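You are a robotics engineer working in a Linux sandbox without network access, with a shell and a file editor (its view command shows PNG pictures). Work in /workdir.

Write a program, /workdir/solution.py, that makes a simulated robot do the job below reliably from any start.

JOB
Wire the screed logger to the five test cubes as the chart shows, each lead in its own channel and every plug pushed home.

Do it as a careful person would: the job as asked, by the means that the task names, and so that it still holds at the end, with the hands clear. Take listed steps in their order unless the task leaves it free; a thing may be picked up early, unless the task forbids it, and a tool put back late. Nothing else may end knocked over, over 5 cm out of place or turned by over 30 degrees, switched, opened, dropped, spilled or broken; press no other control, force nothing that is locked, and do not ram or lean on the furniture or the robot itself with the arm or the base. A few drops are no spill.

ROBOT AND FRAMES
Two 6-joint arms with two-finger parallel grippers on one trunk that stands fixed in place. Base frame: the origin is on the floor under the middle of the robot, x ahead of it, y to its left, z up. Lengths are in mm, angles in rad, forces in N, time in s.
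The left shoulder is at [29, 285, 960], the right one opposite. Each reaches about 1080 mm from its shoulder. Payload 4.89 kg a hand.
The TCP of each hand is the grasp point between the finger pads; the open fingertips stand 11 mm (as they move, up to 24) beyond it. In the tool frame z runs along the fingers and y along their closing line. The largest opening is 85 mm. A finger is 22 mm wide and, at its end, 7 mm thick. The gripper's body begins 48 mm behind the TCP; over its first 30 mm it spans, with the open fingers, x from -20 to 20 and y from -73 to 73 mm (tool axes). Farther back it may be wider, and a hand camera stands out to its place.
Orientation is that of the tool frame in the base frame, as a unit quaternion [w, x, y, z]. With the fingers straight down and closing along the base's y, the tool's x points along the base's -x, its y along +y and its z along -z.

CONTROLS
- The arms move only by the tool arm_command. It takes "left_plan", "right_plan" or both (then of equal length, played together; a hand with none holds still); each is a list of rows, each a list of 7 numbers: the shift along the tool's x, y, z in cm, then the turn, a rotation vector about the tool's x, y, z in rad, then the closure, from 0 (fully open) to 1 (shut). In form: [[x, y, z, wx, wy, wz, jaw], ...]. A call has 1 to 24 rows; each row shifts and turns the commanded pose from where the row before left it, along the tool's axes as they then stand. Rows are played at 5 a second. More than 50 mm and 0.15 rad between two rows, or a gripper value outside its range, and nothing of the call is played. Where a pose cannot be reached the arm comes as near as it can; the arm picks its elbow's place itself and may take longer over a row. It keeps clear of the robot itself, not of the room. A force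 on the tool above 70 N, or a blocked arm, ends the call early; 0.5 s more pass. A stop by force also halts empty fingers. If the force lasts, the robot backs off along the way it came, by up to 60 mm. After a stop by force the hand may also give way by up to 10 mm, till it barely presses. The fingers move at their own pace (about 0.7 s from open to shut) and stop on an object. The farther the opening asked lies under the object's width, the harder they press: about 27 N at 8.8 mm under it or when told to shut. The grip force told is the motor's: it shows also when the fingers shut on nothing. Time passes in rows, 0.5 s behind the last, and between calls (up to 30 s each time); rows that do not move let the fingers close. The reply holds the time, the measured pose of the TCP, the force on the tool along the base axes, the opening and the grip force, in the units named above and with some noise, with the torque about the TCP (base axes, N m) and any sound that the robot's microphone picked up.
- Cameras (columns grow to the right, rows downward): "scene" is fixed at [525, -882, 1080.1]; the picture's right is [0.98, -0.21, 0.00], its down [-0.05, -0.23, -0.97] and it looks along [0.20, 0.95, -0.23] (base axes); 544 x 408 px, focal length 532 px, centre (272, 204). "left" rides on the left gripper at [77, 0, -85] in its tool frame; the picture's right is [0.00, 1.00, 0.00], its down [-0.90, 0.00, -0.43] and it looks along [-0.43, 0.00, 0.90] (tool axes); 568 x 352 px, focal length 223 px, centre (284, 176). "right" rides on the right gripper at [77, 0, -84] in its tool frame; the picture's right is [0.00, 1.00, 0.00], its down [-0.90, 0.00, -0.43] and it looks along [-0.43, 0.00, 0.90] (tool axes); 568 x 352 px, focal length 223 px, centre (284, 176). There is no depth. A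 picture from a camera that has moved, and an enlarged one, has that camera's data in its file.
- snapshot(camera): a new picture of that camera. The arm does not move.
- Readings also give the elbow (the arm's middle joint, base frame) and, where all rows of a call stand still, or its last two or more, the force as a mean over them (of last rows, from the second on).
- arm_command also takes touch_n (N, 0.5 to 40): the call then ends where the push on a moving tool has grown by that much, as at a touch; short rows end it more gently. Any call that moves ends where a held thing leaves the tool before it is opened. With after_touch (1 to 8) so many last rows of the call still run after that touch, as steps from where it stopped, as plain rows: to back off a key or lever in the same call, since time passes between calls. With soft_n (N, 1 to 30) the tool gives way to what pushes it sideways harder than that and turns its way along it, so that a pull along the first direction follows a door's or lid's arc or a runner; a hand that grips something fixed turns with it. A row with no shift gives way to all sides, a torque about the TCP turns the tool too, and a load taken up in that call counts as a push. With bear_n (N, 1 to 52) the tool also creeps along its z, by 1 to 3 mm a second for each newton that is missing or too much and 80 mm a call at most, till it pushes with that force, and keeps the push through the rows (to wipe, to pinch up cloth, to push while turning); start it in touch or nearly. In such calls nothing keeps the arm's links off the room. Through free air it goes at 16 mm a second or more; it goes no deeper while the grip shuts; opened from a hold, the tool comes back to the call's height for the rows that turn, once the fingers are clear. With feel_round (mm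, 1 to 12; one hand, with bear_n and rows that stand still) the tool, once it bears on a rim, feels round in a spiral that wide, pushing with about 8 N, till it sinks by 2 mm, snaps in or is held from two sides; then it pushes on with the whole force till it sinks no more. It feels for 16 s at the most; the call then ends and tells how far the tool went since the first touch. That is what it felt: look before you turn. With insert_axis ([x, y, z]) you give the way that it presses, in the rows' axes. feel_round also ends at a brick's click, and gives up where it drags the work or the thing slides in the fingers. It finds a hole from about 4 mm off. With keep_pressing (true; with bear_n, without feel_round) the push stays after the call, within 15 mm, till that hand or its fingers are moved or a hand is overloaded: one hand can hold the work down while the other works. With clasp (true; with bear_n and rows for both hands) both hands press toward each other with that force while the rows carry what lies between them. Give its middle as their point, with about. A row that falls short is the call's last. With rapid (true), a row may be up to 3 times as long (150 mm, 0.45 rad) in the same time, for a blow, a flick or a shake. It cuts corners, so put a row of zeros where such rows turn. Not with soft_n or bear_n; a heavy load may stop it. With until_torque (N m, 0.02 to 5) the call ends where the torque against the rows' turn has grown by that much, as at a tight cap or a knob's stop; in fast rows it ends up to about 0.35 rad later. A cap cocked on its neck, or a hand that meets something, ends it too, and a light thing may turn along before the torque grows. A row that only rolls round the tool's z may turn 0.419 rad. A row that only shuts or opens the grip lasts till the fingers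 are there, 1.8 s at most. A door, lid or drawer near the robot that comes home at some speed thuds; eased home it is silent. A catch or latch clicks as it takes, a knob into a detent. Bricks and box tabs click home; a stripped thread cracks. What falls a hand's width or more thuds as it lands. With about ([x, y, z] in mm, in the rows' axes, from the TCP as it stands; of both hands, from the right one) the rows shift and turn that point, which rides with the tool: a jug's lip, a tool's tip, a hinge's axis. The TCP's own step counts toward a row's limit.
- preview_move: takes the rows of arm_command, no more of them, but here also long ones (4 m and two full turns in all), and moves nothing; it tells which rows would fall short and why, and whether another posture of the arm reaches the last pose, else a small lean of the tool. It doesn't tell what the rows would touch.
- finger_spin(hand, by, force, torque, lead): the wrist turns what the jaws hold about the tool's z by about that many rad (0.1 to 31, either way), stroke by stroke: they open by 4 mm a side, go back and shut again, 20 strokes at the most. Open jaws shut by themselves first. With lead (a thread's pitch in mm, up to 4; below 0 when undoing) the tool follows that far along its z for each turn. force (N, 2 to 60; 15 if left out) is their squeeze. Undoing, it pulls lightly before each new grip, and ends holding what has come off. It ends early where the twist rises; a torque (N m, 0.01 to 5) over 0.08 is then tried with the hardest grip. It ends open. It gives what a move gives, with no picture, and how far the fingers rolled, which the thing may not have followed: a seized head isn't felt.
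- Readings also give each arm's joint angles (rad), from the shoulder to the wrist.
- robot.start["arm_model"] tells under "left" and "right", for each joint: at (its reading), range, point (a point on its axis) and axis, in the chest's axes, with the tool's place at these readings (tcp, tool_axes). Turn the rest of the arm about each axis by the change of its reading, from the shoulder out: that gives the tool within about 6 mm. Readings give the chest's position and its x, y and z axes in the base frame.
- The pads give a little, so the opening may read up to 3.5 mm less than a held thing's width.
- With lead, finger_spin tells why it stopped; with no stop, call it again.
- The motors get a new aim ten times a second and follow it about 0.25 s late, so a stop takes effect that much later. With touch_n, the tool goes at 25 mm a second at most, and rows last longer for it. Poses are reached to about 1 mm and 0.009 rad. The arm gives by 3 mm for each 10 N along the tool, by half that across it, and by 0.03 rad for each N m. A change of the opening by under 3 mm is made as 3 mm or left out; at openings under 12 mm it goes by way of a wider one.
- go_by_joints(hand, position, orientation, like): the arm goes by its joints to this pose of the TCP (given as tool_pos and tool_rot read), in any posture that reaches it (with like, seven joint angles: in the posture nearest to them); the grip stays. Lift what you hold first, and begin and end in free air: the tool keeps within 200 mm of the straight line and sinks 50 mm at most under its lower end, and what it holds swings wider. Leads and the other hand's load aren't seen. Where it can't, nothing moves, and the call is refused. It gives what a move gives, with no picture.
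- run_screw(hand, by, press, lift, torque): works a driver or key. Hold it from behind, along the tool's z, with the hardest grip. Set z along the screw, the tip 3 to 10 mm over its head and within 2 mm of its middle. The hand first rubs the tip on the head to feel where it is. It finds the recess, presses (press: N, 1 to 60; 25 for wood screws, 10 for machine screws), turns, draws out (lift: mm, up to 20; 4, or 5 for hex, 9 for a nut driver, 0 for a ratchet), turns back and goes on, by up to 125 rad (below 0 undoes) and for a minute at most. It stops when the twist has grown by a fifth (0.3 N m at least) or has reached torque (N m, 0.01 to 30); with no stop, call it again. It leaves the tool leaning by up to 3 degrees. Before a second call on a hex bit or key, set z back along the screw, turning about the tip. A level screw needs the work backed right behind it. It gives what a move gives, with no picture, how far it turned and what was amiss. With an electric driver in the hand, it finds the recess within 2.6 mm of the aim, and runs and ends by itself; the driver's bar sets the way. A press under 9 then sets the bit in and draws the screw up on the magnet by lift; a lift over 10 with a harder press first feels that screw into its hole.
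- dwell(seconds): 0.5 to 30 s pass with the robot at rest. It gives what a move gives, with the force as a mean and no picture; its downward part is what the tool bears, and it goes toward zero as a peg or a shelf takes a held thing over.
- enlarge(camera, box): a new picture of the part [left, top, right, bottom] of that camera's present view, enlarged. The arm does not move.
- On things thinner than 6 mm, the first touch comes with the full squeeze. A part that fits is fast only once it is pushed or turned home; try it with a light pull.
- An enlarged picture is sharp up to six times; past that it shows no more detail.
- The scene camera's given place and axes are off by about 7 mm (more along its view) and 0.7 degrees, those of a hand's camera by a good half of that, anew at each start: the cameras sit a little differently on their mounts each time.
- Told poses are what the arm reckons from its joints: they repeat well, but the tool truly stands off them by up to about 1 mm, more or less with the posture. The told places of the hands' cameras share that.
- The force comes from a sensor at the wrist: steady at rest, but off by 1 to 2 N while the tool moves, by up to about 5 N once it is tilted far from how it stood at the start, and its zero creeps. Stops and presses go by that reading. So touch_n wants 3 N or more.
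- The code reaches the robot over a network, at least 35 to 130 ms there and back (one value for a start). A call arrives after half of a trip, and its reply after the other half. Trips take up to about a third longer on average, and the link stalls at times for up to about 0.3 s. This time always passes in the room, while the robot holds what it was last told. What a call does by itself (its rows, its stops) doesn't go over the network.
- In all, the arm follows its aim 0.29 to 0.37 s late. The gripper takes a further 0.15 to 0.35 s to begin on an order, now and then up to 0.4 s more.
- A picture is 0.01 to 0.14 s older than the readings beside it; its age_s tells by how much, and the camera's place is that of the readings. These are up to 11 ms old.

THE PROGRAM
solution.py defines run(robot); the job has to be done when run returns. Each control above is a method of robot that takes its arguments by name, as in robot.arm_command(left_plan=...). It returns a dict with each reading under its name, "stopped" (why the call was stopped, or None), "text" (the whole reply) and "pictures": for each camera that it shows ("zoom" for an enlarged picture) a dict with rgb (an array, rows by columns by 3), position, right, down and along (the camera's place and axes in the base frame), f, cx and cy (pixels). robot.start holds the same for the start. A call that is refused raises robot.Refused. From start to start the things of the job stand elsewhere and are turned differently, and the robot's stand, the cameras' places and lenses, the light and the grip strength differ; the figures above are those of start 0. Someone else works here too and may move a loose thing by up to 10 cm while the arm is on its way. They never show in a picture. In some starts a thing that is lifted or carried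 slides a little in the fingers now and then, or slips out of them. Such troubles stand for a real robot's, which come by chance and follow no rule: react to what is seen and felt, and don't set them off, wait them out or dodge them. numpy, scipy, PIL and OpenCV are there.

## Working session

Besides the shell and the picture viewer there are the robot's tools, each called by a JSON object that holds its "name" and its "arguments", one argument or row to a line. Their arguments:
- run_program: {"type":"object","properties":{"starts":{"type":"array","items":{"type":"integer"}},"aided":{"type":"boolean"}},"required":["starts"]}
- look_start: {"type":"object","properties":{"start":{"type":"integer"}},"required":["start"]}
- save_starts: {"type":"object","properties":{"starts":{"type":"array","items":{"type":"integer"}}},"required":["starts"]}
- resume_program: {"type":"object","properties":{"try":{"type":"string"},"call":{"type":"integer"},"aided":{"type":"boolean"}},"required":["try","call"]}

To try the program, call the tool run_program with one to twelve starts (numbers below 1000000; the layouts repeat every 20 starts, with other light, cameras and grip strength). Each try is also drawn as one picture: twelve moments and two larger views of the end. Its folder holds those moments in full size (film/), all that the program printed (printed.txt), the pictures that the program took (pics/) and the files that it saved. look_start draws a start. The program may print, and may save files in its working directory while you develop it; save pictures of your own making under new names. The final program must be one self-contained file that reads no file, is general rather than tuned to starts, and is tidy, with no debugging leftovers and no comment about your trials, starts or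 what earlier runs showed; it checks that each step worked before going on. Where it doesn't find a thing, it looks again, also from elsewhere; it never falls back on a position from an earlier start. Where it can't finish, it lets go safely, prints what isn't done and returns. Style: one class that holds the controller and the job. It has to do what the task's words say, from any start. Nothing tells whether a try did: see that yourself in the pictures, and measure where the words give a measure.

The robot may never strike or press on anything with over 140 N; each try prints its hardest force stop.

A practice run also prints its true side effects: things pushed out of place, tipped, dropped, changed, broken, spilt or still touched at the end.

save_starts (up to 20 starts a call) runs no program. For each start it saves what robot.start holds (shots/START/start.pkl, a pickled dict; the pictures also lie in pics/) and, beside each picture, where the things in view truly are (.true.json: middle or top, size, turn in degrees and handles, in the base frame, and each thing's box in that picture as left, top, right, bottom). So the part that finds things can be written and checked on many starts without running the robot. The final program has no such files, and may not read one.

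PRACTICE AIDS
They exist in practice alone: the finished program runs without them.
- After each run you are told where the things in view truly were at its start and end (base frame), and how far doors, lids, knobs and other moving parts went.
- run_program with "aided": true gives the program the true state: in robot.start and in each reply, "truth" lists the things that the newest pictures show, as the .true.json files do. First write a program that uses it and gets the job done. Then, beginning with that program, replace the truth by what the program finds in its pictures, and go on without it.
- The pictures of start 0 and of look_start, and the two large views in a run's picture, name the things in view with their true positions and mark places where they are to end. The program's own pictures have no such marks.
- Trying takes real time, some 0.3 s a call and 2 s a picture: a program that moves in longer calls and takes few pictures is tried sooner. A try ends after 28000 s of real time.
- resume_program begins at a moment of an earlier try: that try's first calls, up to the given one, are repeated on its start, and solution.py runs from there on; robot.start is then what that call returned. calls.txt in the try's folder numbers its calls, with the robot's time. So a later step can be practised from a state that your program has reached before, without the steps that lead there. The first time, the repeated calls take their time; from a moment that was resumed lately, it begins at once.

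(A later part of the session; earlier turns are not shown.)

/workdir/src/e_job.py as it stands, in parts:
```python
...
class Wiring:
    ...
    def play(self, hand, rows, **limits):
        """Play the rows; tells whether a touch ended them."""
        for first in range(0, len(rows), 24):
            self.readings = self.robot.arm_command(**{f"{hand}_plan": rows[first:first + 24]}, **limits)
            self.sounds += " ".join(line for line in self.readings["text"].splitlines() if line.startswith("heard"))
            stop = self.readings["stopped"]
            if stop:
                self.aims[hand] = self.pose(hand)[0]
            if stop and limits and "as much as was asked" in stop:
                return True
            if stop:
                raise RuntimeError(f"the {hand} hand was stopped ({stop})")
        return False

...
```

View /workdir/runs/038_start401/film.png

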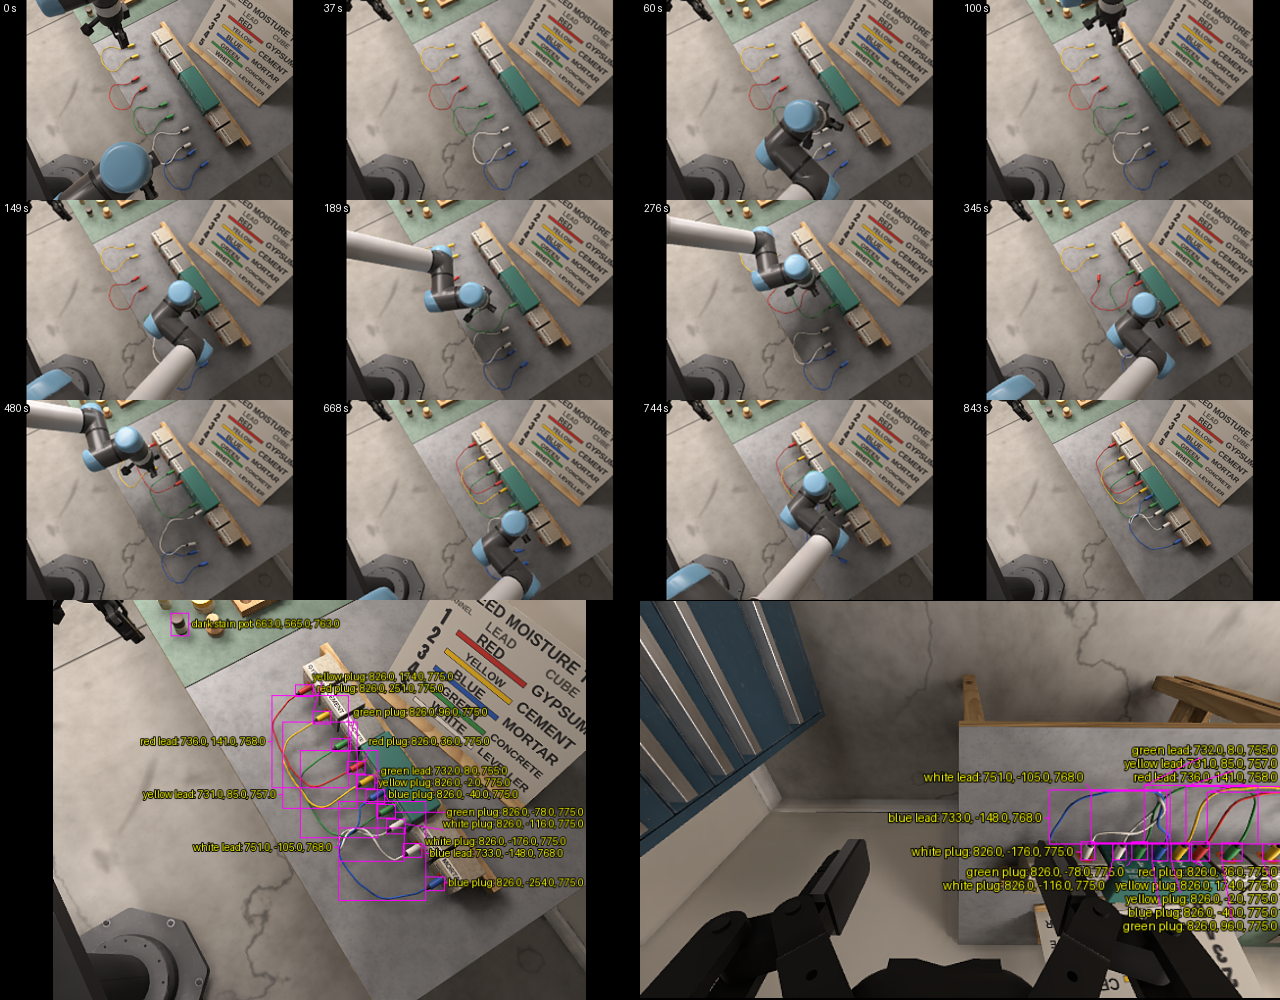

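{"name": "run_program", "arguments": {
  "starts": [403,405,411,414,416,417,418,419,52836,77157,913459,640021]
}}

```text
start 403: the program ran to its end; ended at 886 s after 485 calls; force stops 0; side effects: none; picture: runs/039_start403/film.png
truly, at the start (base frame, mm): red lead middle [703.0, 93.0, 744.0]; red plug middle [772.0, 168.0, 747.0], turned -61.0 degrees; red plug middle [808.0, 111.0, 747.0], turned -65.0 degrees; yellow lead middle [645.0, 294.0, 739.0]; yellow plug middle [740.0, 333.0, 747.0], turned -84.0 degrees; yellow plug middle [746.0, 275.0, 747.0], turned -84.0 degrees; blue lead middle [682.0, -261.0, 744.0]; blue plug middle [782.0, -239.0, 747.0], turned -94.0 degrees; blue plug middle [779.0, -299.0, 747.0], turned -94.0 degrees; green lead middle [706.0, 50.0, 744.0]; green plug middle [807.0, 21.0, 747.0], turned -122.0 degrees; green plug middle [772.0, -28.0, 747.0], turned -122.0 degrees; white lead middle [676.0, -168.0, 742.0]; white plug middle [762.0, -111.0, 747.0], turned -73.0 degrees; white plug middle [780.0, -169.0, 747.0], turned -73.0 degrees; cement cube middle [923.0, 174.0, 775.0], turned -90.0 degrees
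truly, at the end (base frame, mm): red lead middle [796.0, 156.0, 757.0]; red plug middle [876.0, 251.0, 775.0], turned -90.0 degrees; red plug middle [876.0, 36.0, 775.0], turned -90.0 degrees; yellow lead middle [782.0, 83.0, 756.0]; yellow plug middle [876.0, 174.0, 775.0], turned -90.0 degrees; yellow plug middle [876.0, -2.0, 775.0], turned -90.0 degrees; blue lead middle [785.0, -144.0, 760.0]; blue plug middle [876.0, -40.0, 775.0], turned -90.0 degrees; blue plug middle [876.0, -254.0, 775.0], turned -90.0 degrees; green lead middle [792.0, 38.0, 759.0]; green plug middle [876.0, 95.0, 775.0], turned -90.0 degrees; green plug middle [876.0, -78.0, 775.0], turned -91.0 degrees; white lead middle [780.0, -146.0, 756.0]; white plug middle [876.0, -116.0, 775.0], turned -90.0 degrees; white plug middle [876.0, -176.0, 775.0], turned -90.0 degrees; dark stain pot middle [713.0, 565.0, 763.0], turned -90.0 degrees

start 405: the program ran to its end; ended at 836 s after 468 calls; force stops 0; side effects: none; picture: runs/039_start405/film.png
truly, at the start (base frame, mm): red lead middle [666.0, 247.0, 744.0]; red plug middle [768.0, 236.0, 747.0], turned -114.0 degrees; red plug middle [744.0, 181.0, 747.0], turned -113.0 degrees; yellow lead middle [653.0, 277.0, 743.0]; yellow plug middle [722.0, 362.0, 747.0], turned -55.0 degrees; yellow plug middle [747.0, 302.0, 747.0], turned -56.0 degrees; blue lead middle [644.0, -198.0, 743.0]; blue plug middle [750.0, -195.0, 747.0], turned -102.0 degrees; blue plug middle [729.0, -250.0, 747.0], turned -108.0 degrees; green lead middle [679.0, 111.0, 743.0]; green plug middle [781.0, 112.0, 747.0], turned -106.0 degrees; green plug middle [765.0, 55.0, 747.0], turned -106.0 degrees; white lead middle [655.0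, -64.0, 743.0]; white plug middle [729.0, 5.0, 747.0], turned -63.0 degrees; white plug middle [758.0, -48.0, 747.0], turned -63.0 degrees; felt buffer middle [733.0, 620.0, 764.0], turned -90.0 degrees
truly, at the end (base frame, mm): red lead middle [738.0, 243.0, 754.0]; red plug middle [826.0, 352.0, 775.0], turned -90.0 degrees; red plug middle [826.0, 136.0, 775.0], turned -90.0 degrees; yellow lead middle [732.0, 186.0, 757.0]; yellow plug middle [826.0, 274.0, 775.0], turned -90.0 degrees; yellow plug middle [826.0, 98.0, 775.0], turned -90.0 degrees; blue lead middle [737.0, -51.0, 760.0]; blue plug middle [826.0, 59.0, 775.0], turned -89.0 degrees; blue plug middle [826.0, -165.0, 775.0], turned -90.0 degrees; green lead middle [732.0, 109.0, 755.0]; green plug middle [826.0, 196.0, 775.0], turned -90.0 degrees; green plug middle [826.0, 22.0, 775.0], turned -90.0 degrees; white lead middle [730.0, -46.0, 756.0]; white plug middle [826.0, -16.0, 775.0], turned -90.0 degrees; white plug middle [826.0, -76.0, 775.0], turned -90.0 degrees; gypsum cube middle [874.0, 352.0, 775.0], turned -90.0 degrees

start 411: the program ran to its end; ended at 978 s after 512 calls; force stops 0; side effects: none; picture: runs/039_start411/film.png
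truly, at the start (base frame, mm): red lead middle [661.0, 5.0, 741.0]; red plug middle [749.0, 47.0, 747.0], turned -81.0 degrees; red plug middle [765.0, -8.0, 747.0], turned -82.0 degrees; yellow lead middle [736.0, 144.0, 743.0]; yellow plug middle [819.0, 204.0, 747.0], turned -71.0 degrees; yellow plug middle [839.0, 147.0, 747.0], turned -71.0 degrees; blue lead middle [714.0, -453.0, 743.0]; blue plug middle [784.0, -378.0, 747.0], turned -60.0 degrees; blue plug middle [814.0, -429.0, 747.0], turned -60.0 degrees; green lead middle [688.0, -133.0, 744.0]; green plug middle [780.0, -87.0, 747.0], turned -78.0 degrees; green plug middle [787.0, -137.0, 747.0], turned -74.0 degrees; white lead middle [686.0, -172.0, 743.0]; white plug middle [790.0, -187.0, 747.0], turned -114.0 degrees; white plug middle [762.0, -240.0, 747.0], turned -117.0 degrees; mortar cube middle [923.0, -354.0, 775.0], turned -90.0 degrees
truly, at the end (base frame, mm): red lead middle [787.0, 42.0, 758.0]; red plug middle [876.0, 152.0, 775.0], turned -90.0 degrees; red plug middle [876.0, -64.0, 775.0], turned -90.0 degrees; yellow lead middle [782.0, -10.0, 756.0]; yellow plug middle [876.0, 74.0, 775.0], turned -90.0 degrees; yellow plug middle [876.0, -102.0, 775.0], turned -90.0 degrees; blue lead middle [784.0, -240.0, 756.0]; blue plug middle [876.0, -140.0, 775.0], turned -90.0 degrees; blue plug middle [876.0, -354.0, 775.0], turned -90.0 degrees; green lead middle [783.0, -103.0, 755.0]; green plug middle [876.0, -4.0, 775.0], turned -90.0 degrees; green plug middle [876.0, -178.0, 775.0], turned -90.0 degrees; white lead middle [787.0, -252.0, 758.0]; white plug middle [876.0, -216.0, 775.0], turned -90.0 degrees; white plug middle [876.0, -276.0, 775.0], turned -90.0 degrees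; mortar cube middle [924.0, -354.0, 775.0], turned -90.0 degrees

start 414: the program ran to its end; ended at 927 s after 495 calls; force stops 0; side effects: none; picture: runs/039_start414/film.png
truly, at the start (base frame, mm): red lead middle [662.0, 138.0, 744.0]; red plug middle [753.0, 184.0, 747.0], turned -80.0 degrees; red plug middle [765.0, 125.0, 747.0], turned -82.0 degrees; yellow lead middle [588.0, 290.0, 738.0]; yellow plug middle [688.0, 310.0, 747.0], turned -95.0 degrees; yellow plug middle [683.0, 252.0, 747.0], turned -95.0 degrees; blue lead middle [608.0, -313.0, 741.0]; blue plug middle [692.0, -256.0, 747.0], turned -73.0 degrees; blue plug middle [710.0, -311.0, 747.0], turned -73.0 degrees; green lead middle [646.0, 19.0, 746.0]; green plug middle [744.0, 22.0, 747.0], turned -106.0 degrees; green plug middle [737.0, -34.0, 747.0], turned -104.0 degrees; white lead middle [673.0, -96.0, 743.0]; white plug middle [775.0, -77.0, 747.0], turned -98.0 degrees; white plug middle [766.0, -136.0, 747.0], turned -97.0 degrees; gypsum cube middle [862.0, 255.0, 775.0], turned -86.0 degrees
truly, at the end (base frame, mm): red lead middle [739.0, 144.0, 754.0]; red plug middle [826.0, 255.0, 775.0], turned -90.0 degrees; red plug middle [826.0, 36.0, 775.0], turned -90.0 degrees; yellow lead middle [732.0, 85.0, 756.0]; yellow plug middle [826.0, 174.0, 775.0], turned -90.0 degrees; yellow plug middle [826.0, -2.0, 775.0], turned -90.0 degrees; blue lead middle [735.0, -145.0, 760.0]; blue plug middle [826.0, -40.0, 775.0], turned -90.0 degrees; blue plug middle [826.0, -254.0, 775.0], turned -90.0 degrees; green lead middle [732.0, 8.0, 755.0]; green plug middle [826.0, 96.0, 775.0], turned -90.0 degrees; green plug middle [826.0, -78.0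, 775.0], turned -90.0 degrees; white lead middle [730.0, -147.0, 756.0]; white plug middle [826.0, -116.0, 775.0], turned -90.0 degrees; white plug middle [826.0, -176.0, 775.0], turned -90.0 degrees; dark stain pot middle [663.0, 565.0, 763.0], turned -90.0 degrees

start 416: the program ran to its end; ended at 1069 s after 591 calls; force stops 0; side effects: none; picture: runs/039_start416/film.png
truly, at the start (base frame, mm): red lead middle [734.0, 211.0, 744.0]; red plug middle [812.0, 278.0, 747.0], turned -67.0 degrees; red plug middle [835.0, 223.0, 747.0], turned -67.0 degrees; yellow lead middle [611.0, 398.0, 729.0]; yellow plug middle [711.0, 406.0, 747.0], turned -102.0 degrees; yellow plug middle [698.0, 346.0, 747.0], turned -102.0 degrees; blue lead middle [655.0, -179.0, 741.0]; blue plug middle [748.0, -133.0, 747.0], turned -81.0 degrees; blue plug middle [757.0, -192.0, 747.0], turned -81.0 degrees; green lead middle [701.0, 163.0, 743.0]; green plug middle [804.0, 149.0, 747.0], turned -113.0 degrees; green plug middle [779.0, 95.0, 747.0], turned -114.0 degrees; white lead middle [740.0, -83.0, 743.0]; white plug middle [819.0, -18.0, 747.0], turned -67.0 degrees; white plug middle [843.0, -73.0, 747.0], turned -67.0 degrees
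truly, at the end (base frame, mm): red lead middle [796.0, 226.0, 761.0]; red plug middle [876.0, 359.0, 775.0], turned -90.0 degrees; red plug middle [876.0, 136.0, 775.0], turned -90.0 degrees; yellow lead middle [781.0, 186.0, 757.0]; yellow plug middle [876.0, 274.0, 775.0], turned -90.0 degrees; yellow plug middle [876.0, 98.0, 775.0], turned -90.0 degrees; blue lead middle [785.0, -47.0, 759.0]; blue plug middle [876.0, 60.0, 775.0], turned -90.0 degrees; blue plug middle [876.0, -154.0, 775.0], turned -90.0 degrees; green lead middle [794.0, 92.0, 758.0]; green plug middle [876.0, 196.0, 775.0], turned -90.0 degrees; green plug middle [876.0, 22.0, 775.0], turned -90.0 degrees; white lead middle [780.0, -48.0, 756.0]; white plug middle [876.0, -16.0, 775.0], turned -90.0 degrees; white plug middle [876.0, -76.0, 775.0], turned -90.0 degrees; dark stain pot middle [713.0, 665.0, 763.0], turned -90.0 degrees

start 417: the program ran to its end; ended at 929 s after 501 calls; force stops 0; side effects: none; picture: runs/039_start417/film.png
truly, at the start (base frame, mm): red lead middle [603.0, 63.0, 741.0]; red plug middle [710.0, 56.0, 747.0], turned -109.0 degrees; red plug middle [681.0, 1.0, 747.0], turned -113.0 degrees; yellow lead middle [691.0, 82.0, 744.0]; yellow plug middle [784.0, 131.0, 747.0], turned -77.0 degrees; yellow plug middle [792.0, 72.0, 747.0], turned -80.0 degrees; blue lead middle [587.0, -379.0, 738.0]; blue plug middle [685.0, -350.0, 747.0], turned -90.0 degrees; blue plug middle [685.0, -408.0, 747.0], turned -90.0 degrees; green lead middle [675.0, -66.0, 743.0]; green plug middle [777.0, -35.0, 747.0], turned -94.0 degrees; green plug middle [773.0, -94.0, 747.0], turned -94.0 degrees; white lead middle [667.0, -231.0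, 743.0]; white plug middle [770.0, -225.0, 747.0], turned -103.0 degrees; white plug middle [756.0, -283.0, 747.0], turned -103.0 degrees; gypsum cube middle [863.0, 160.0, 775.0], turned -91.0 degrees
truly, at the end (base frame, mm): red lead middle [738.0, 49.0, 757.0]; red plug middle [826.0, 160.0, 775.0], turned -90.0 degrees; red plug middle [826.0, -64.0, 775.0], turned -91.0 degrees; yellow lead middle [732.0, -16.0, 755.0]; yellow plug middle [826.0, 74.0, 775.0], turned -90.0 degrees; yellow plug middle [826.0, -102.0, 775.0], turned -90.0 degrees; blue lead middle [737.0, -248.0, 759.0]; blue plug middle [826.0, -140.0, 775.0], turned -90.0 degrees; blue plug middle [826.0, -361.0, 775.0], turned -91.0 degrees; green lead middle [731.0, -97.0, 756.0]; green plug middle [826.0, -4.0, 775.0], turned -90.0 degrees; green plug middle [826.0, -178.0, 775.0], turned -90.0 degrees; white lead middle [730.0, -247.0, 755.0]; white plug middle [826.0, -216.0, 775.0], turned -90.0 degrees; white plug middle [826.0, -276.0, 775.0], turned -90.0 degrees; mortar cube middle [874.0, -361.0, 775.0], turned -90.0 degrees

start 418: the program ran to its end; ended at 815 s after 451 calls; force stops 0; side effects: none; picture: runs/039_start418/film.png
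truly, at the start (base frame, mm): red lead middle [685.0, 185.0, 743.0]; red plug middle [787.0, 196.0, 747.0], turned -101.0 degrees; red plug middle [776.0, 137.0, 747.0], turned -101.0 degrees; yellow lead middle [644.0, 246.0, 739.0]; yellow plug middle [727.0, 305.0, 747.0], turned -72.0 degrees; yellow plug middle [746.0, 250.0, 747.0], turned -71.0 degrees; blue lead middle [707.0, -350.0, 743.0]; blue plug middle [798.0, -302.0, 747.0], turned -79.0 degrees; blue plug middle [809.0, -361.0, 747.0], turned -79.0 degrees; green lead middle [714.0, 6.0, 743.0]; green plug middle [810.0, 42.0, 747.0], turned -86.0 degrees; green plug middle [814.0, -18.0, 747.0], turned -86.0 degrees; white lead middle [702.0, -152.0, 743.0]; white plug middle [801.0, -123.0, 747.0], turned -91.0 degrees; white plug middle [800.0, -183.0, 747.0], turned -91.0 degrees; mortar cube middle [918.0, -259.0, 775.0], turned -95.0 degrees
truly, at the end (base frame, mm): red lead middle [790.0, 141.0, 757.0]; red plug middle [876.0, 264.0, 775.0], turned -90.0 degrees; red plug middle [876.0, 36.0, 775.0], turned -90.0 degrees; yellow lead middle [786.0, 98.0, 757.0]; yellow plug middle [876.0, 174.0, 775.0], turned -90.0 degrees; yellow plug middle [876.0, -2.0, 775.0], turned -90.0 degrees; blue lead middle [788.0, -146.0, 755.0]; blue plug middle [876.0, -41.0, 775.0], turned -90.0 degrees; blue plug middle [876.0, -259.0, 775.0], turned -90.0 degrees; green lead middle [782.0, 8.0, 753.0]; green plug middle [876.0, 96.0, 775.0], turned -90.0 degrees; green plug middle [876.0, -78.0, 775.0], turned -90.0 degrees; white lead middle [779.0, -146.0, 757.0]; white plug middle [876.0, -116.0, 775.0], turned -90.0 degrees; white plug middle [876.0, -176.0, 775.0], turned -90.0 degrees

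start 419: the program ran to its end; ended at 950 s after 510 calls; force stops 0; side effects: none; picture: runs/039_start419/film.png
truly, at the start (base frame, mm): red lead middle [658.0, 91.0, 744.0]; red plug middle [753.0, 131.0, 747.0], turned -84.0 degrees; red plug middle [759.0, 70.0, 747.0], turned -84.0 degrees; yellow lead middle [683.0, 186.0, 743.0]; yellow plug middle [760.0, 254.0, 747.0], turned -66.0 degrees; yellow plug middle [785.0, 199.0, 747.0], turned -65.0 degrees; blue lead middle [629.0, -214.0, 742.0]; blue plug middle [731.0, -230.0, 747.0], turned -116.0 degrees; blue plug middle [704.0, -283.0, 747.0], turned -116.0 degrees; green lead middle [678.0, 16.0, 744.0]; green plug middle [780.0, 20.0, 747.0], turned -104.0 degrees; green plug middle [767.0, -38.0, 747.0], turned -105.0 degrees; white lead middle [617.0, -172.0, 743.0]; white plug middle [700.0, -105.0, 747.0], turned -69.0 degrees; white plug middle [715.0, -162.0, 747.0], turned -67.0 degrees; leveller cube middle [873.0, -176.0, 775.0], turned -90.0 degrees
truly, at the end (base frame, mm): red lead middle [742.0, 157.0, 755.0]; red plug middle [826.0, 252.0, 775.0], turned -90.0 degrees; red plug middle [826.0, 36.0, 775.0], turned -90.0 degrees; yellow lead middle [732.0, 87.0, 756.0]; yellow plug middle [826.0, 174.0, 775.0], turned -90.0 degrees; yellow plug middle [826.0, -2.0, 775.0], turned -90.0 degrees; blue lead middle [735.0, -145.0, 760.0]; blue plug middle [826.0, -41.0, 775.0], turned -89.0 degrees; blue plug middle [826.0, -254.0, 775.0], turned -90.0 degrees; green lead middle [737.0, 22.0, 754.0]; green plug middle [826.0, 96.0, 775.0], turned -90.0 degrees; green plug middle [826.0, -78.0, 775.0], turned -91.0 degrees; white lead middle [730.0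, -147.0, 756.0]; white plug middle [826.0, -116.0, 775.0], turned -90.0 degrees; white plug middle [826.0, -176.0, 775.0], turned -90.0 degrees; mortar cube middle [874.0, -254.0, 775.0], turned -90.0 degrees

start 52836: the program ran to its end; ended at 3754 s after 2030 calls; force stops 0; side effects: none; picture: runs/039_start52836/film.png
truly, at the start (base frame, mm): red lead middle [734.0, 211.0, 744.0]; red plug middle [812.0, 278.0, 747.0], turned -67.0 degrees; red plug middle [836.0, 223.0, 747.0], turned -67.0 degrees; yellow lead middle [611.0, 398.0, 729.0]; yellow plug middle [711.0, 406.0, 747.0], turned -102.0 degrees; yellow plug middle [699.0, 346.0, 747.0], turned -102.0 degrees; blue lead middle [655.0, -179.0, 741.0]; blue plug middle [748.0, -134.0, 747.0], turned -81.0 degrees; blue plug middle [757.0, -192.0, 747.0], turned -81.0 degrees; green lead middle [701.0, 162.0, 743.0]; green plug middle [804.0, 149.0, 747.0], turned -113.0 degrees; green plug middle [779.0, 95.0, 747.0], turned -114.0 degrees; white lead middle [740.0, -83.0, 743.0]; white plug middle [819.0, -18.0, 747.0], turned -67.0 degrees; white plug middle [843.0, -73.0, 747.0], turned -67.0 degrees; cement cube middle [923.0, 274.0, 775.0], turned -90.0 degrees
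truly, at the end (base frame, mm): red lead middle [799.0, 253.0, 769.0]; red plug middle [876.0, 358.0, 775.0], turned -90.0 degrees; red plug middle [874.0, 137.0, 775.0], turned 90.0 degrees; yellow lead middle [782.0, 189.0, 755.0]; yellow plug middle [876.0, 273.0, 775.0], turned -89.0 degrees; yellow plug middle [875.0, 99.0, 775.0], turned -90.0 degrees; blue lead middle [786.0, -51.0, 765.0]; blue plug middle [876.0, 60.0, 775.0], turned -89.0 degrees; blue plug middle [876.0, -154.0, 775.0], turned -90.0 degrees; green lead middle [798.0, 89.0, 764.0]; green plug middle [797.0, 144.0, 752.0], turned -12.0 degrees; green plug middle [876.0, 22.0, 775.0], turned -90.0 degrees; white lead middle [782.0, -34.0, 759.0]; white plug middle [876.0, -15.0, 775.0], turned -90.0 degrees; white plug middle [876.0, -76.0, 775.0], turned -90.0 degrees; felt buffer middle [783.0, 620.0, 764.0], turned -90.0 degrees
Setback: the fingers did not close on the plug alone.
Setback: the fingers did not close on the plug alone.
Setback: the fingers came down on something, and have spread to push it aside.
Setback: the lead is caught.
Setback: no hand reaches far enough.
Setback: no hand reaches far enough.
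Setback: no hand reaches far enough.
Setback: the green plug cannot be made out.
Setback: the fingers did not close on the plug alone.
Setback: the green plug cannot be made out.
Setback: the green plug is not where it was seen.
Setback: the fingers did not close on the plug alone.
Setback: the green plug cannot be made out.
Setback: the lead is caught.
Setback: the green plug is not where it was seen.
Setback: the lead is caught.
Setback: the lead is caught.
Setback: the fingers met something on the way down.
Setback: the lead is caught.
Setback: the lead is caught.
Setback: the lead is caught.
Setback: the lead is caught.
Setback: the lead is caught.
Setback: the lead is caught.
Setback: the lead is caught.
Setback: the lead is caught.
Setback: the lead is caught.
Setback: the lead is caught.
Setback: the lead is caught.
Setback: the lead is caught.
Setback: the lead is caught.
Setback: the lead is caught.
Setback: the left hand was stopped (stopped in row 2 (left hand): the held thing left the tool; the commanded pose is now the measured one).
Setback: the lead is caught.
Setback: the lead is caught.
Setback: the lead is caught.
Setback: the lead is caught.
Setback: the lead is caught.
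Setback: the lead is caught.
Setback: the green plug cannot be made out.
Setback: the fingers did not close on the plug alone.
Setback: the fingers did not close on the plug alone.
Setback: the lead is caught.
Setback: the lead is caught.
Setback: the lead is caught.
Setback: the fingers did not close on the plug alone.
Setback: the lead is caught.
Setback: the lead is caught.
Setback: the green plug is not where it was seen.
Not done: the green lead is not home in its cube.
Not done: the red lead is not home in its channel.
Not done: the yellow lead is not home in its channel.

start 77157: the program ran to its end; ended at 877 s after 496 calls; force stops 0; side effects: none; picture: runs/039_start77157/film.png
truly, at the start (base frame, mm): red lead middle [603.0, 62.0, 741.0]; red plug middle [711.0, 56.0, 747.0], turned -109.0 degrees; red plug middle [681.0, 1.0, 747.0], turned -113.0 degrees; yellow lead middle [691.0, 82.0, 744.0]; yellow plug middle [784.0, 130.0, 747.0], turned -77.0 degrees; yellow plug middle [792.0, 72.0, 747.0], turned -80.0 degrees; blue lead middle [587.0, -379.0, 738.0]; blue plug middle [684.0, -350.0, 747.0], turned -90.0 degrees; blue plug middle [684.0, -408.0, 747.0], turned -90.0 degrees; green lead middle [675.0, -66.0, 743.0]; green plug middle [777.0, -35.0, 747.0], turned -94.0 degrees; green plug middle [773.0, -95.0, 747.0], turned -94.0 degrees; white lead middle [667.0, -231.0, 743.0]; white plug middle [770.0, -225.0, 747.0], turned -103.0 degrees; white plug middle [756.0, -283.0, 747.0], turned -103.0 degrees; mortar cube middle [865.0, -361.0, 775.0], turned -100.0 degrees
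truly, at the end (base frame, mm): red lead middle [739.0, 44.0, 757.0]; red plug middle [826.0, 159.0, 775.0], turned -90.0 degrees; red plug middle [826.0, -64.0, 775.0], turned -90.0 degrees; yellow lead middle [732.0, -16.0, 755.0]; yellow plug middle [826.0, 74.0, 775.0], turned -90.0 degrees; yellow plug middle [826.0, -102.0, 775.0], turned -90.0 degrees; blue lead middle [736.0, -248.0, 759.0]; blue plug middle [826.0, -140.0, 775.0], turned -90.0 degrees; blue plug middle [826.0, -361.0, 775.0], turned -91.0 degrees; green lead middle [731.0, -97.0, 756.0]; green plug middle [826.0, -4.0, 775.0], turned -90.0 degrees; green plug middle [826.0, -178.0, 775.0], turned -90.0 degrees; white lead middle [730.0, -247.0, 755.0]; white plug middle [826.0, -216.0, 775.0], turned -90.0 degrees; white plug middle [826.0, -276.0, 775.0], turned -90.0 degrees; mortar cube middle [874.0, -362.0, 775.0], turned -90.0 degrees

start 913459: the program ran to its end; ended at 909 s after 506 calls; force stops 0; side effects: none; picture: runs/039_start913459/film.png
truly, at the start (base frame, mm): red lead middle [658.0, 91.0, 744.0]; red plug middle [753.0, 131.0, 747.0], turned -84.0 degrees; red plug middle [759.0, 70.0, 747.0], turned -84.0 degrees; yellow lead middle [683.0, 186.0, 743.0]; yellow plug middle [760.0, 254.0, 747.0], turned -66.0 degrees; yellow plug middle [785.0, 199.0, 747.0], turned -65.0 degrees; blue lead middle [629.0, -214.0, 742.0]; blue plug middle [731.0, -230.0, 747.0], turned -116.0 degrees; blue plug middle [704.0, -283.0, 747.0], turned -116.0 degrees; green lead middle [678.0, 16.0, 744.0]; green plug middle [780.0, 20.0, 747.0], turned -104.0 degrees; green plug middle [767.0, -38.0, 747.0], turned -105.0 degrees; white lead middle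 [617.0, -172.0, 743.0]; white plug middle [700.0, -105.0, 747.0], turned -69.0 degrees; white plug middle [715.0, -162.0, 747.0], turned -67.0 degrees; mortar cube middle [873.0, -254.0, 775.0], turned -90.0 degrees
truly, at the end (base frame, mm): red lead middle [746.0, 144.0, 760.0]; red plug middle [826.0, 252.0, 775.0], turned -90.0 degrees; red plug middle [826.0, 36.0, 775.0], turned -90.0 degrees; yellow lead middle [731.0, 91.0, 756.0]; yellow plug middle [826.0, 174.0, 775.0], turned -90.0 degrees; yellow plug middle [826.0, -2.0, 775.0], turned -90.0 degrees; blue lead middle [735.0, -148.0, 759.0]; blue plug middle [826.0, -41.0, 775.0], turned -89.0 degrees; blue plug middle [826.0, -254.0, 775.0], turned -90.0 degrees; green lead middle [736.0, 26.0, 759.0]; green plug middle [826.0, 96.0, 775.0], turned -90.0 degrees; green plug middle [826.0, -78.0, 775.0], turned -91.0 degrees; white lead middle [730.0, -147.0, 756.0]; white plug middle [826.0, -116.0, 775.0], turned -90.0 degrees; white plug middle [826.0, -176.0, 775.0], turned -90.0 degrees; mortar cube middle [874.0, -254.0, 775.0], turned -90.0 degrees

start 640021: the program ran to its end; ended at 869 s after 461 calls; force stops 0; side effects: none; picture: runs/039_start640021/film.png
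truly, at the start (base frame, mm): red lead middle [590.0, 124.0, 738.0]; red plug middle [685.0, 161.0, 747.0], turned -86.0 degrees; red plug middle [690.0, 103.0, 747.0], turned -86.0 degrees; yellow lead middle [644.0, 304.0, 743.0]; yellow plug middle [747.0, 315.0, 747.0], turned -101.0 degrees; yellow plug middle [735.0, 256.0, 747.0], turned -101.0 degrees; blue lead middle [628.0, -277.0, 744.0]; blue plug middle [717.0, -235.0, 747.0], turned -84.0 degrees; blue plug middle [735.0, -300.0, 747.0], turned -85.0 degrees; green lead middle [626.0, -22.0, 743.0]; green plug middle [727.0, -4.0, 747.0], turned -97.0 degrees; green plug middle [720.0, -63.0, 747.0], turned -97.0 degrees; white lead middle [635.0, -162.0, 743.0]; white plug middle [748.0, -143.0, 747.0], turned -95.0 degrees; white plug middle [718.0, -202.0, 747.0], turned -97.0 degrees
truly, at the end (base frame, mm): red lead middle [737.0, 142.0, 757.0]; red plug middle [826.0, 252.0, 775.0], turned -90.0 degrees; red plug middle [826.0, 36.0, 775.0], turned -91.0 degrees; yellow lead middle [731.0, 83.0, 756.0]; yellow plug middle [826.0, 174.0, 775.0], turned -90.0 degrees; yellow plug middle [826.0, -2.0, 775.0], turned -90.0 degrees; blue lead middle [733.0, -148.0, 769.0]; blue plug middle [826.0, -40.0, 775.0], turned -90.0 degrees; blue plug middle [826.0, -254.0, 775.0], turned -90.0 degrees; green lead middle [732.0, 9.0, 754.0]; green plug middle [826.0, 96.0, 775.0], turned -90.0 degrees; green plug middle [826.0, -78.0, 775.0], turned -91.0 degrees; white lead middle [751.0, -105.0, 768.0]; white plug middle [826.0, -116.0, 775.0], turned -90.0 degrees; white plug middle [826.0, -176.0, 775.0], turned -91.0 degrees; mortar cube middle [874.0, -254.0, 775.0], turned -90.0 degrees
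```

```bash
cd /workdir; cp solution.py tmp/final039.py; cp -r src tmp/src039; ls runs/039_start52836/pics | head -5; cat runs/039_start52836/pics/$(ls runs/039_start52836/pics | grep json | sed -n 60p); cat > dev/tops2.py <<'E'
import sys,glob,json,cv2,numpy as np
run,a,b=sys.argv[1],int(sys.argv[2]),int(sys.argv[3]); cols=int(sys.argv[4]) if len(sys.argv)>4 else 3
ims=[]
for j in sorted(glob.glob(f'runs/{run}/pics/*.json'),key=lambda s:int(s.split('/')[-1].split('_')[0])):
    d=json.load(open(j)); n=int(j.split('/')[-1].split('_')[0]); p=d.get('position')
    if p and 1065<p[2]<1200 and p[1]>100 and d['along'][2]<-0.9 and 'zoom' in j:
        ims.append((n,j))
print([n for n,_ in ims])
T=[]
for n,j in ims:
    if a<=n<=b:
        im=cv2.imread(j[:-5]+'.png')[::-1,::-1][:, 110:].copy(); cv2.putText(im,str(n),(4,16),0,0.6,(255,0,255),2); T.append(im)
while len(T)%cols: T.append(0*T[0])
cv2.imwrite('tmp/m.png',np.vstack([np.hstack(T[i:i+cols]) for i in range(0,len(T),cols)]))
E
python dev/tops2.py 039_start52836 0 1
```

```text
000_left.json
000_left.png
000_right.json
000_right.png
000_scene.json
{"position": [831.2, 136.4, 941.5], "right": [0.7419, -0.6706, 0.0018], "down": [-0.5167, -0.5698, 0.639], "along": [-0.4275, -0.475, -0.7692], "f": 662.4, "cx": 279.5, "cy": 494.2, "age_s": 0.037}[101, 132, 173, 212, 251, 290, 328, 356, 394, 423, 459, 495, 518, 545, 568, 596, 622, 648, 674, 700, 726, 754, 768, 782, 797, 823, 862, 878, 902, 918, 931, 955, 970, 999, 1054, 1083, 1116, 1136, 1167, 1194, 1220, 1247, 1273, 1300, 1326, 1353, 1399, 1426, 1477, 1504, 1537, 1563, 1590, 1612, 1646, 1672, 1724, 1751, 1784, 1836, 1863, 1878, 1901, 1925, 1951, 1977, 2011, 2034, 2060, 2101]Traceback (most recent call last):
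  File "/workdir/dev/tops2.py", line 14, in <module>
    cv2.imwrite('tmp/m.png',np.vstack([np.hstack(T[i:i+cols]) for i in range(0,len(T),cols)]))
                            ~~~~~~~~~^^^^^^^^^^^^^^^^^^^^^^^^^^^^^^^^^^^^^^^^^^^^^^^^^^^^^^^^
    return _nx.concatenate(arrs, 0, dtype=dtype, casting=casting)
           ~~~~~~~~~~~~~~~^^^^^^^^^^^^^^^^^^^^^^^^^^^^^^^^^^^^^^^
ValueError: need at least one array to concatenate
```

```bash
cd /workdir; python dev/tops2.py 039_start52836 101 545 4 >/dev/null
```

```text
(no output)
```

View /workdir/tmp/m.png

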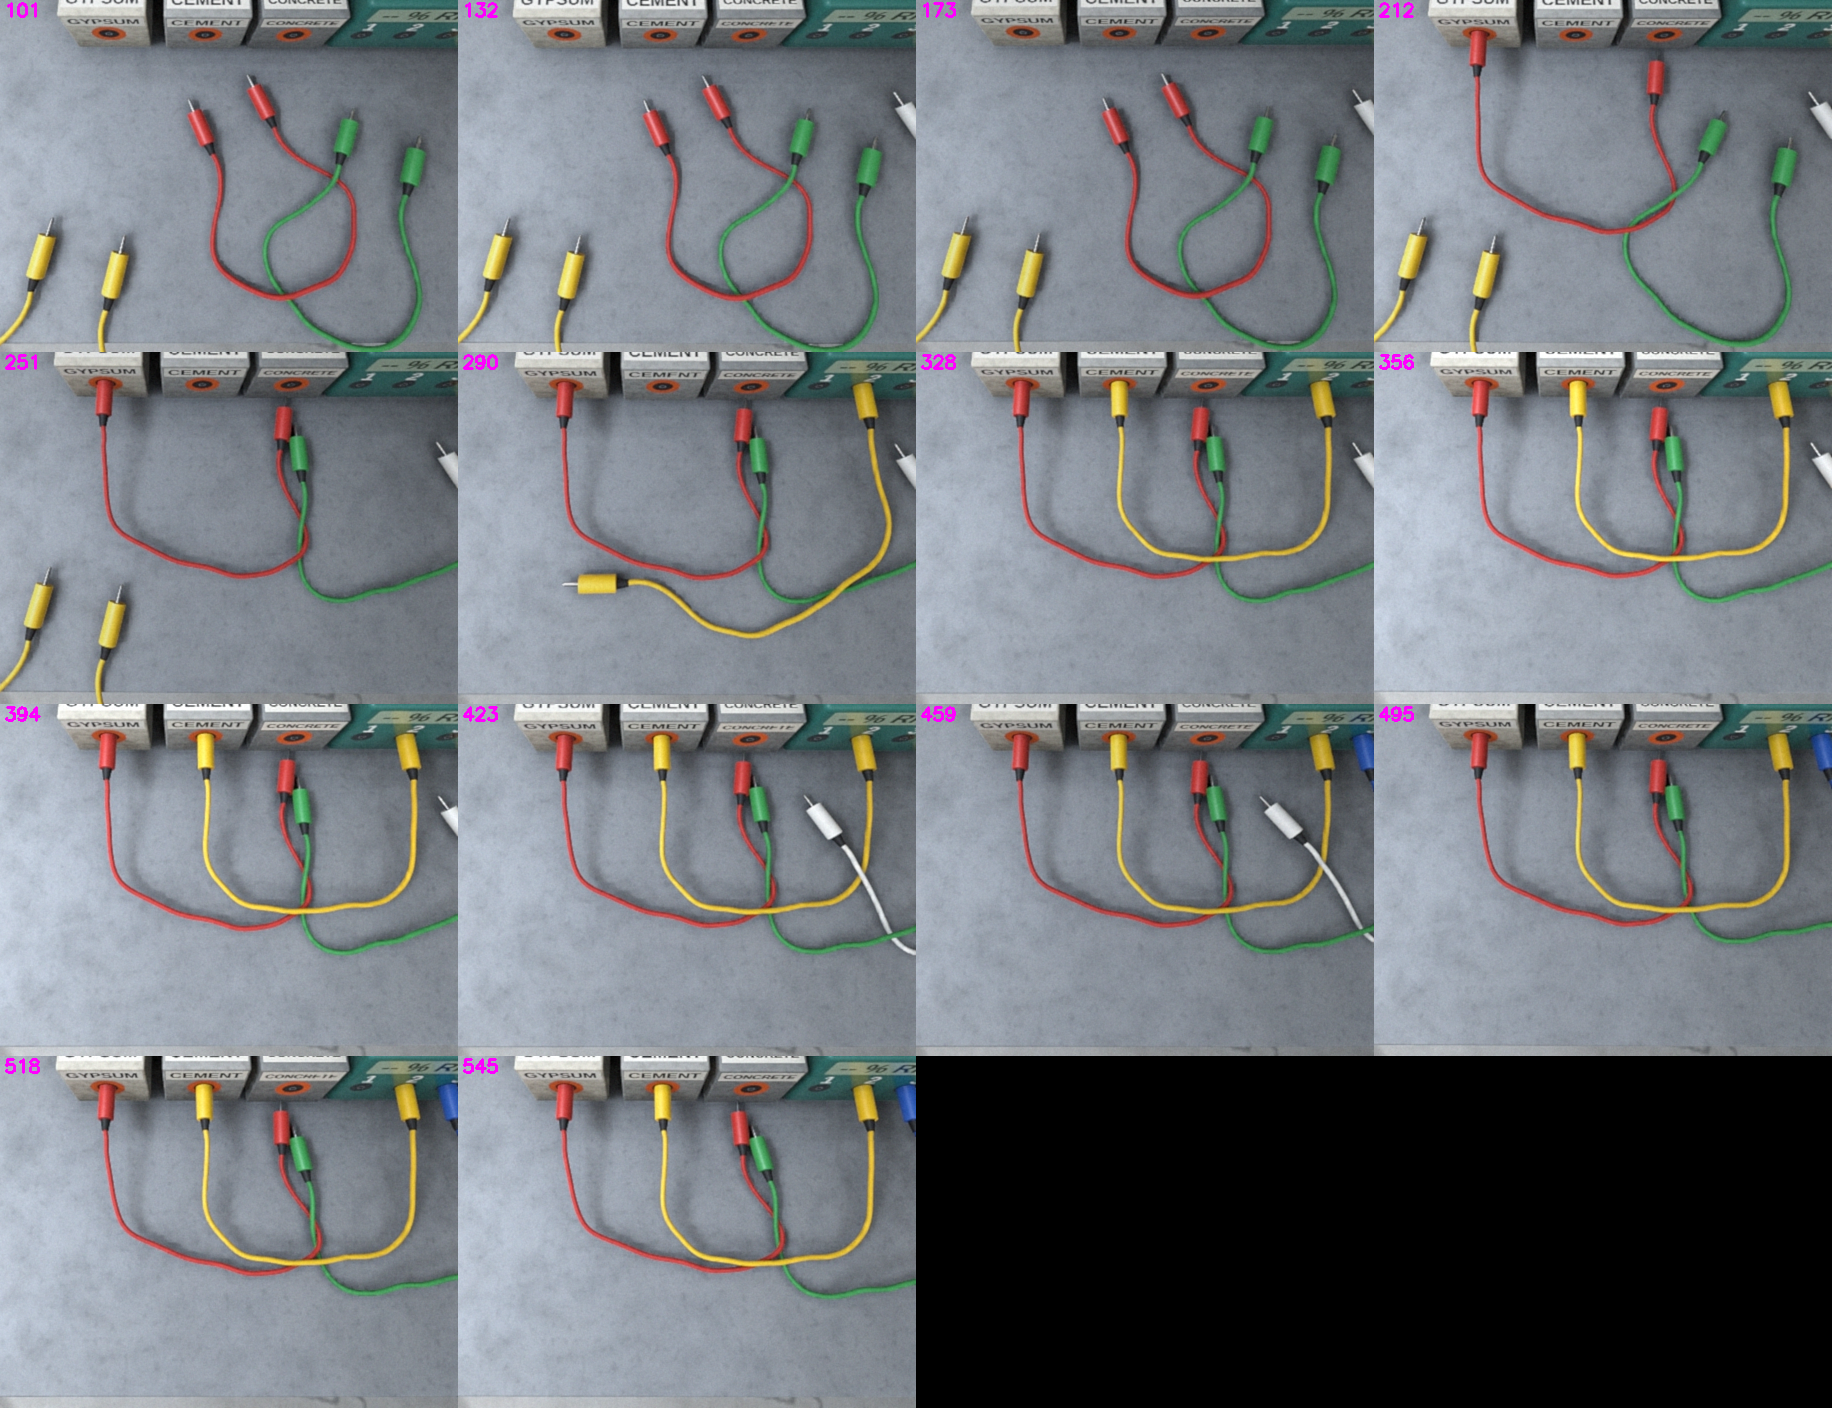

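```bash
cd /workdir; sed -i 's/\[:, 110:\]/[:290, 190:530]/' dev/tops2.py; python dev/tops2.py 039_start52836 545 1116 5 >/dev/null; sed -n '480,560p' runs/039_start52836/calls.txt | tr '\n' ';' | sed 's/arm_command/A/g; s/ s / /g' | cut -c1-1500
```

```text
480 886.7 A;481 887.8 A;482 890.9 A;483 891.9 A;484 893.4 A;485 895.1 A;486 896.5 A;487 899.4 A;488 902.2 A;489 904.7 A;490 906.6 A;491 906.6 enlarge;492 909.1 A;493 912.3 A;494 913.3 A;495 913.4 enlarge;496 916.4 A;497 917.7 preview_move;498 920.9 A;499 922.0 A;500 922.0 enlarge;501 923.8 A;502 923.8 enlarge;503 925.5 A;504 928.6 A;505 929.6 A;506 932.2 A;507 934.1 A;508 935.9 A;509 937.6 A;510 940.9 A;511 943.3 A;512 945.2 A;513 945.2 enlarge;514 947.7 A;515 950.9 A;516 952.0 A;517 952.0 enlarge;518 955.1 A;519 956.2 preview_move;520 959.3 A;521 960.3 A;522 960.4 enlarge;523 962.2 A;524 962.2 enlarge;525 963.8 A;526 967.1 A;527 968.1 A;528 971.4 A;529 972.4 A;530 973.9 A;531 975.0 A;532 981.7 A;533 983.4 A;534 984.9 A;535 986.4 A;536 989.2 A;537 992.1 A;538 994.5 A;539 996.4 A;540 996.4 enlarge;541 998.9 A;542 1002.1 A;543 1003.2 A;544 1003.2 enlarge;545 1006.3 A;546 1007.2 preview_move;547 1010.3 A;548 1011.3 A;549 1011.4 enlarge;550 1013.1 A;551 1013.2 enlarge;552 1016.5 A;553 1017.5 A;554 1021.0 A;555 1022.4 A;556 1023.7 A;557 1032.2 A;558 1034.1 A;559 1035.5 A;560 1037.2 A;
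```

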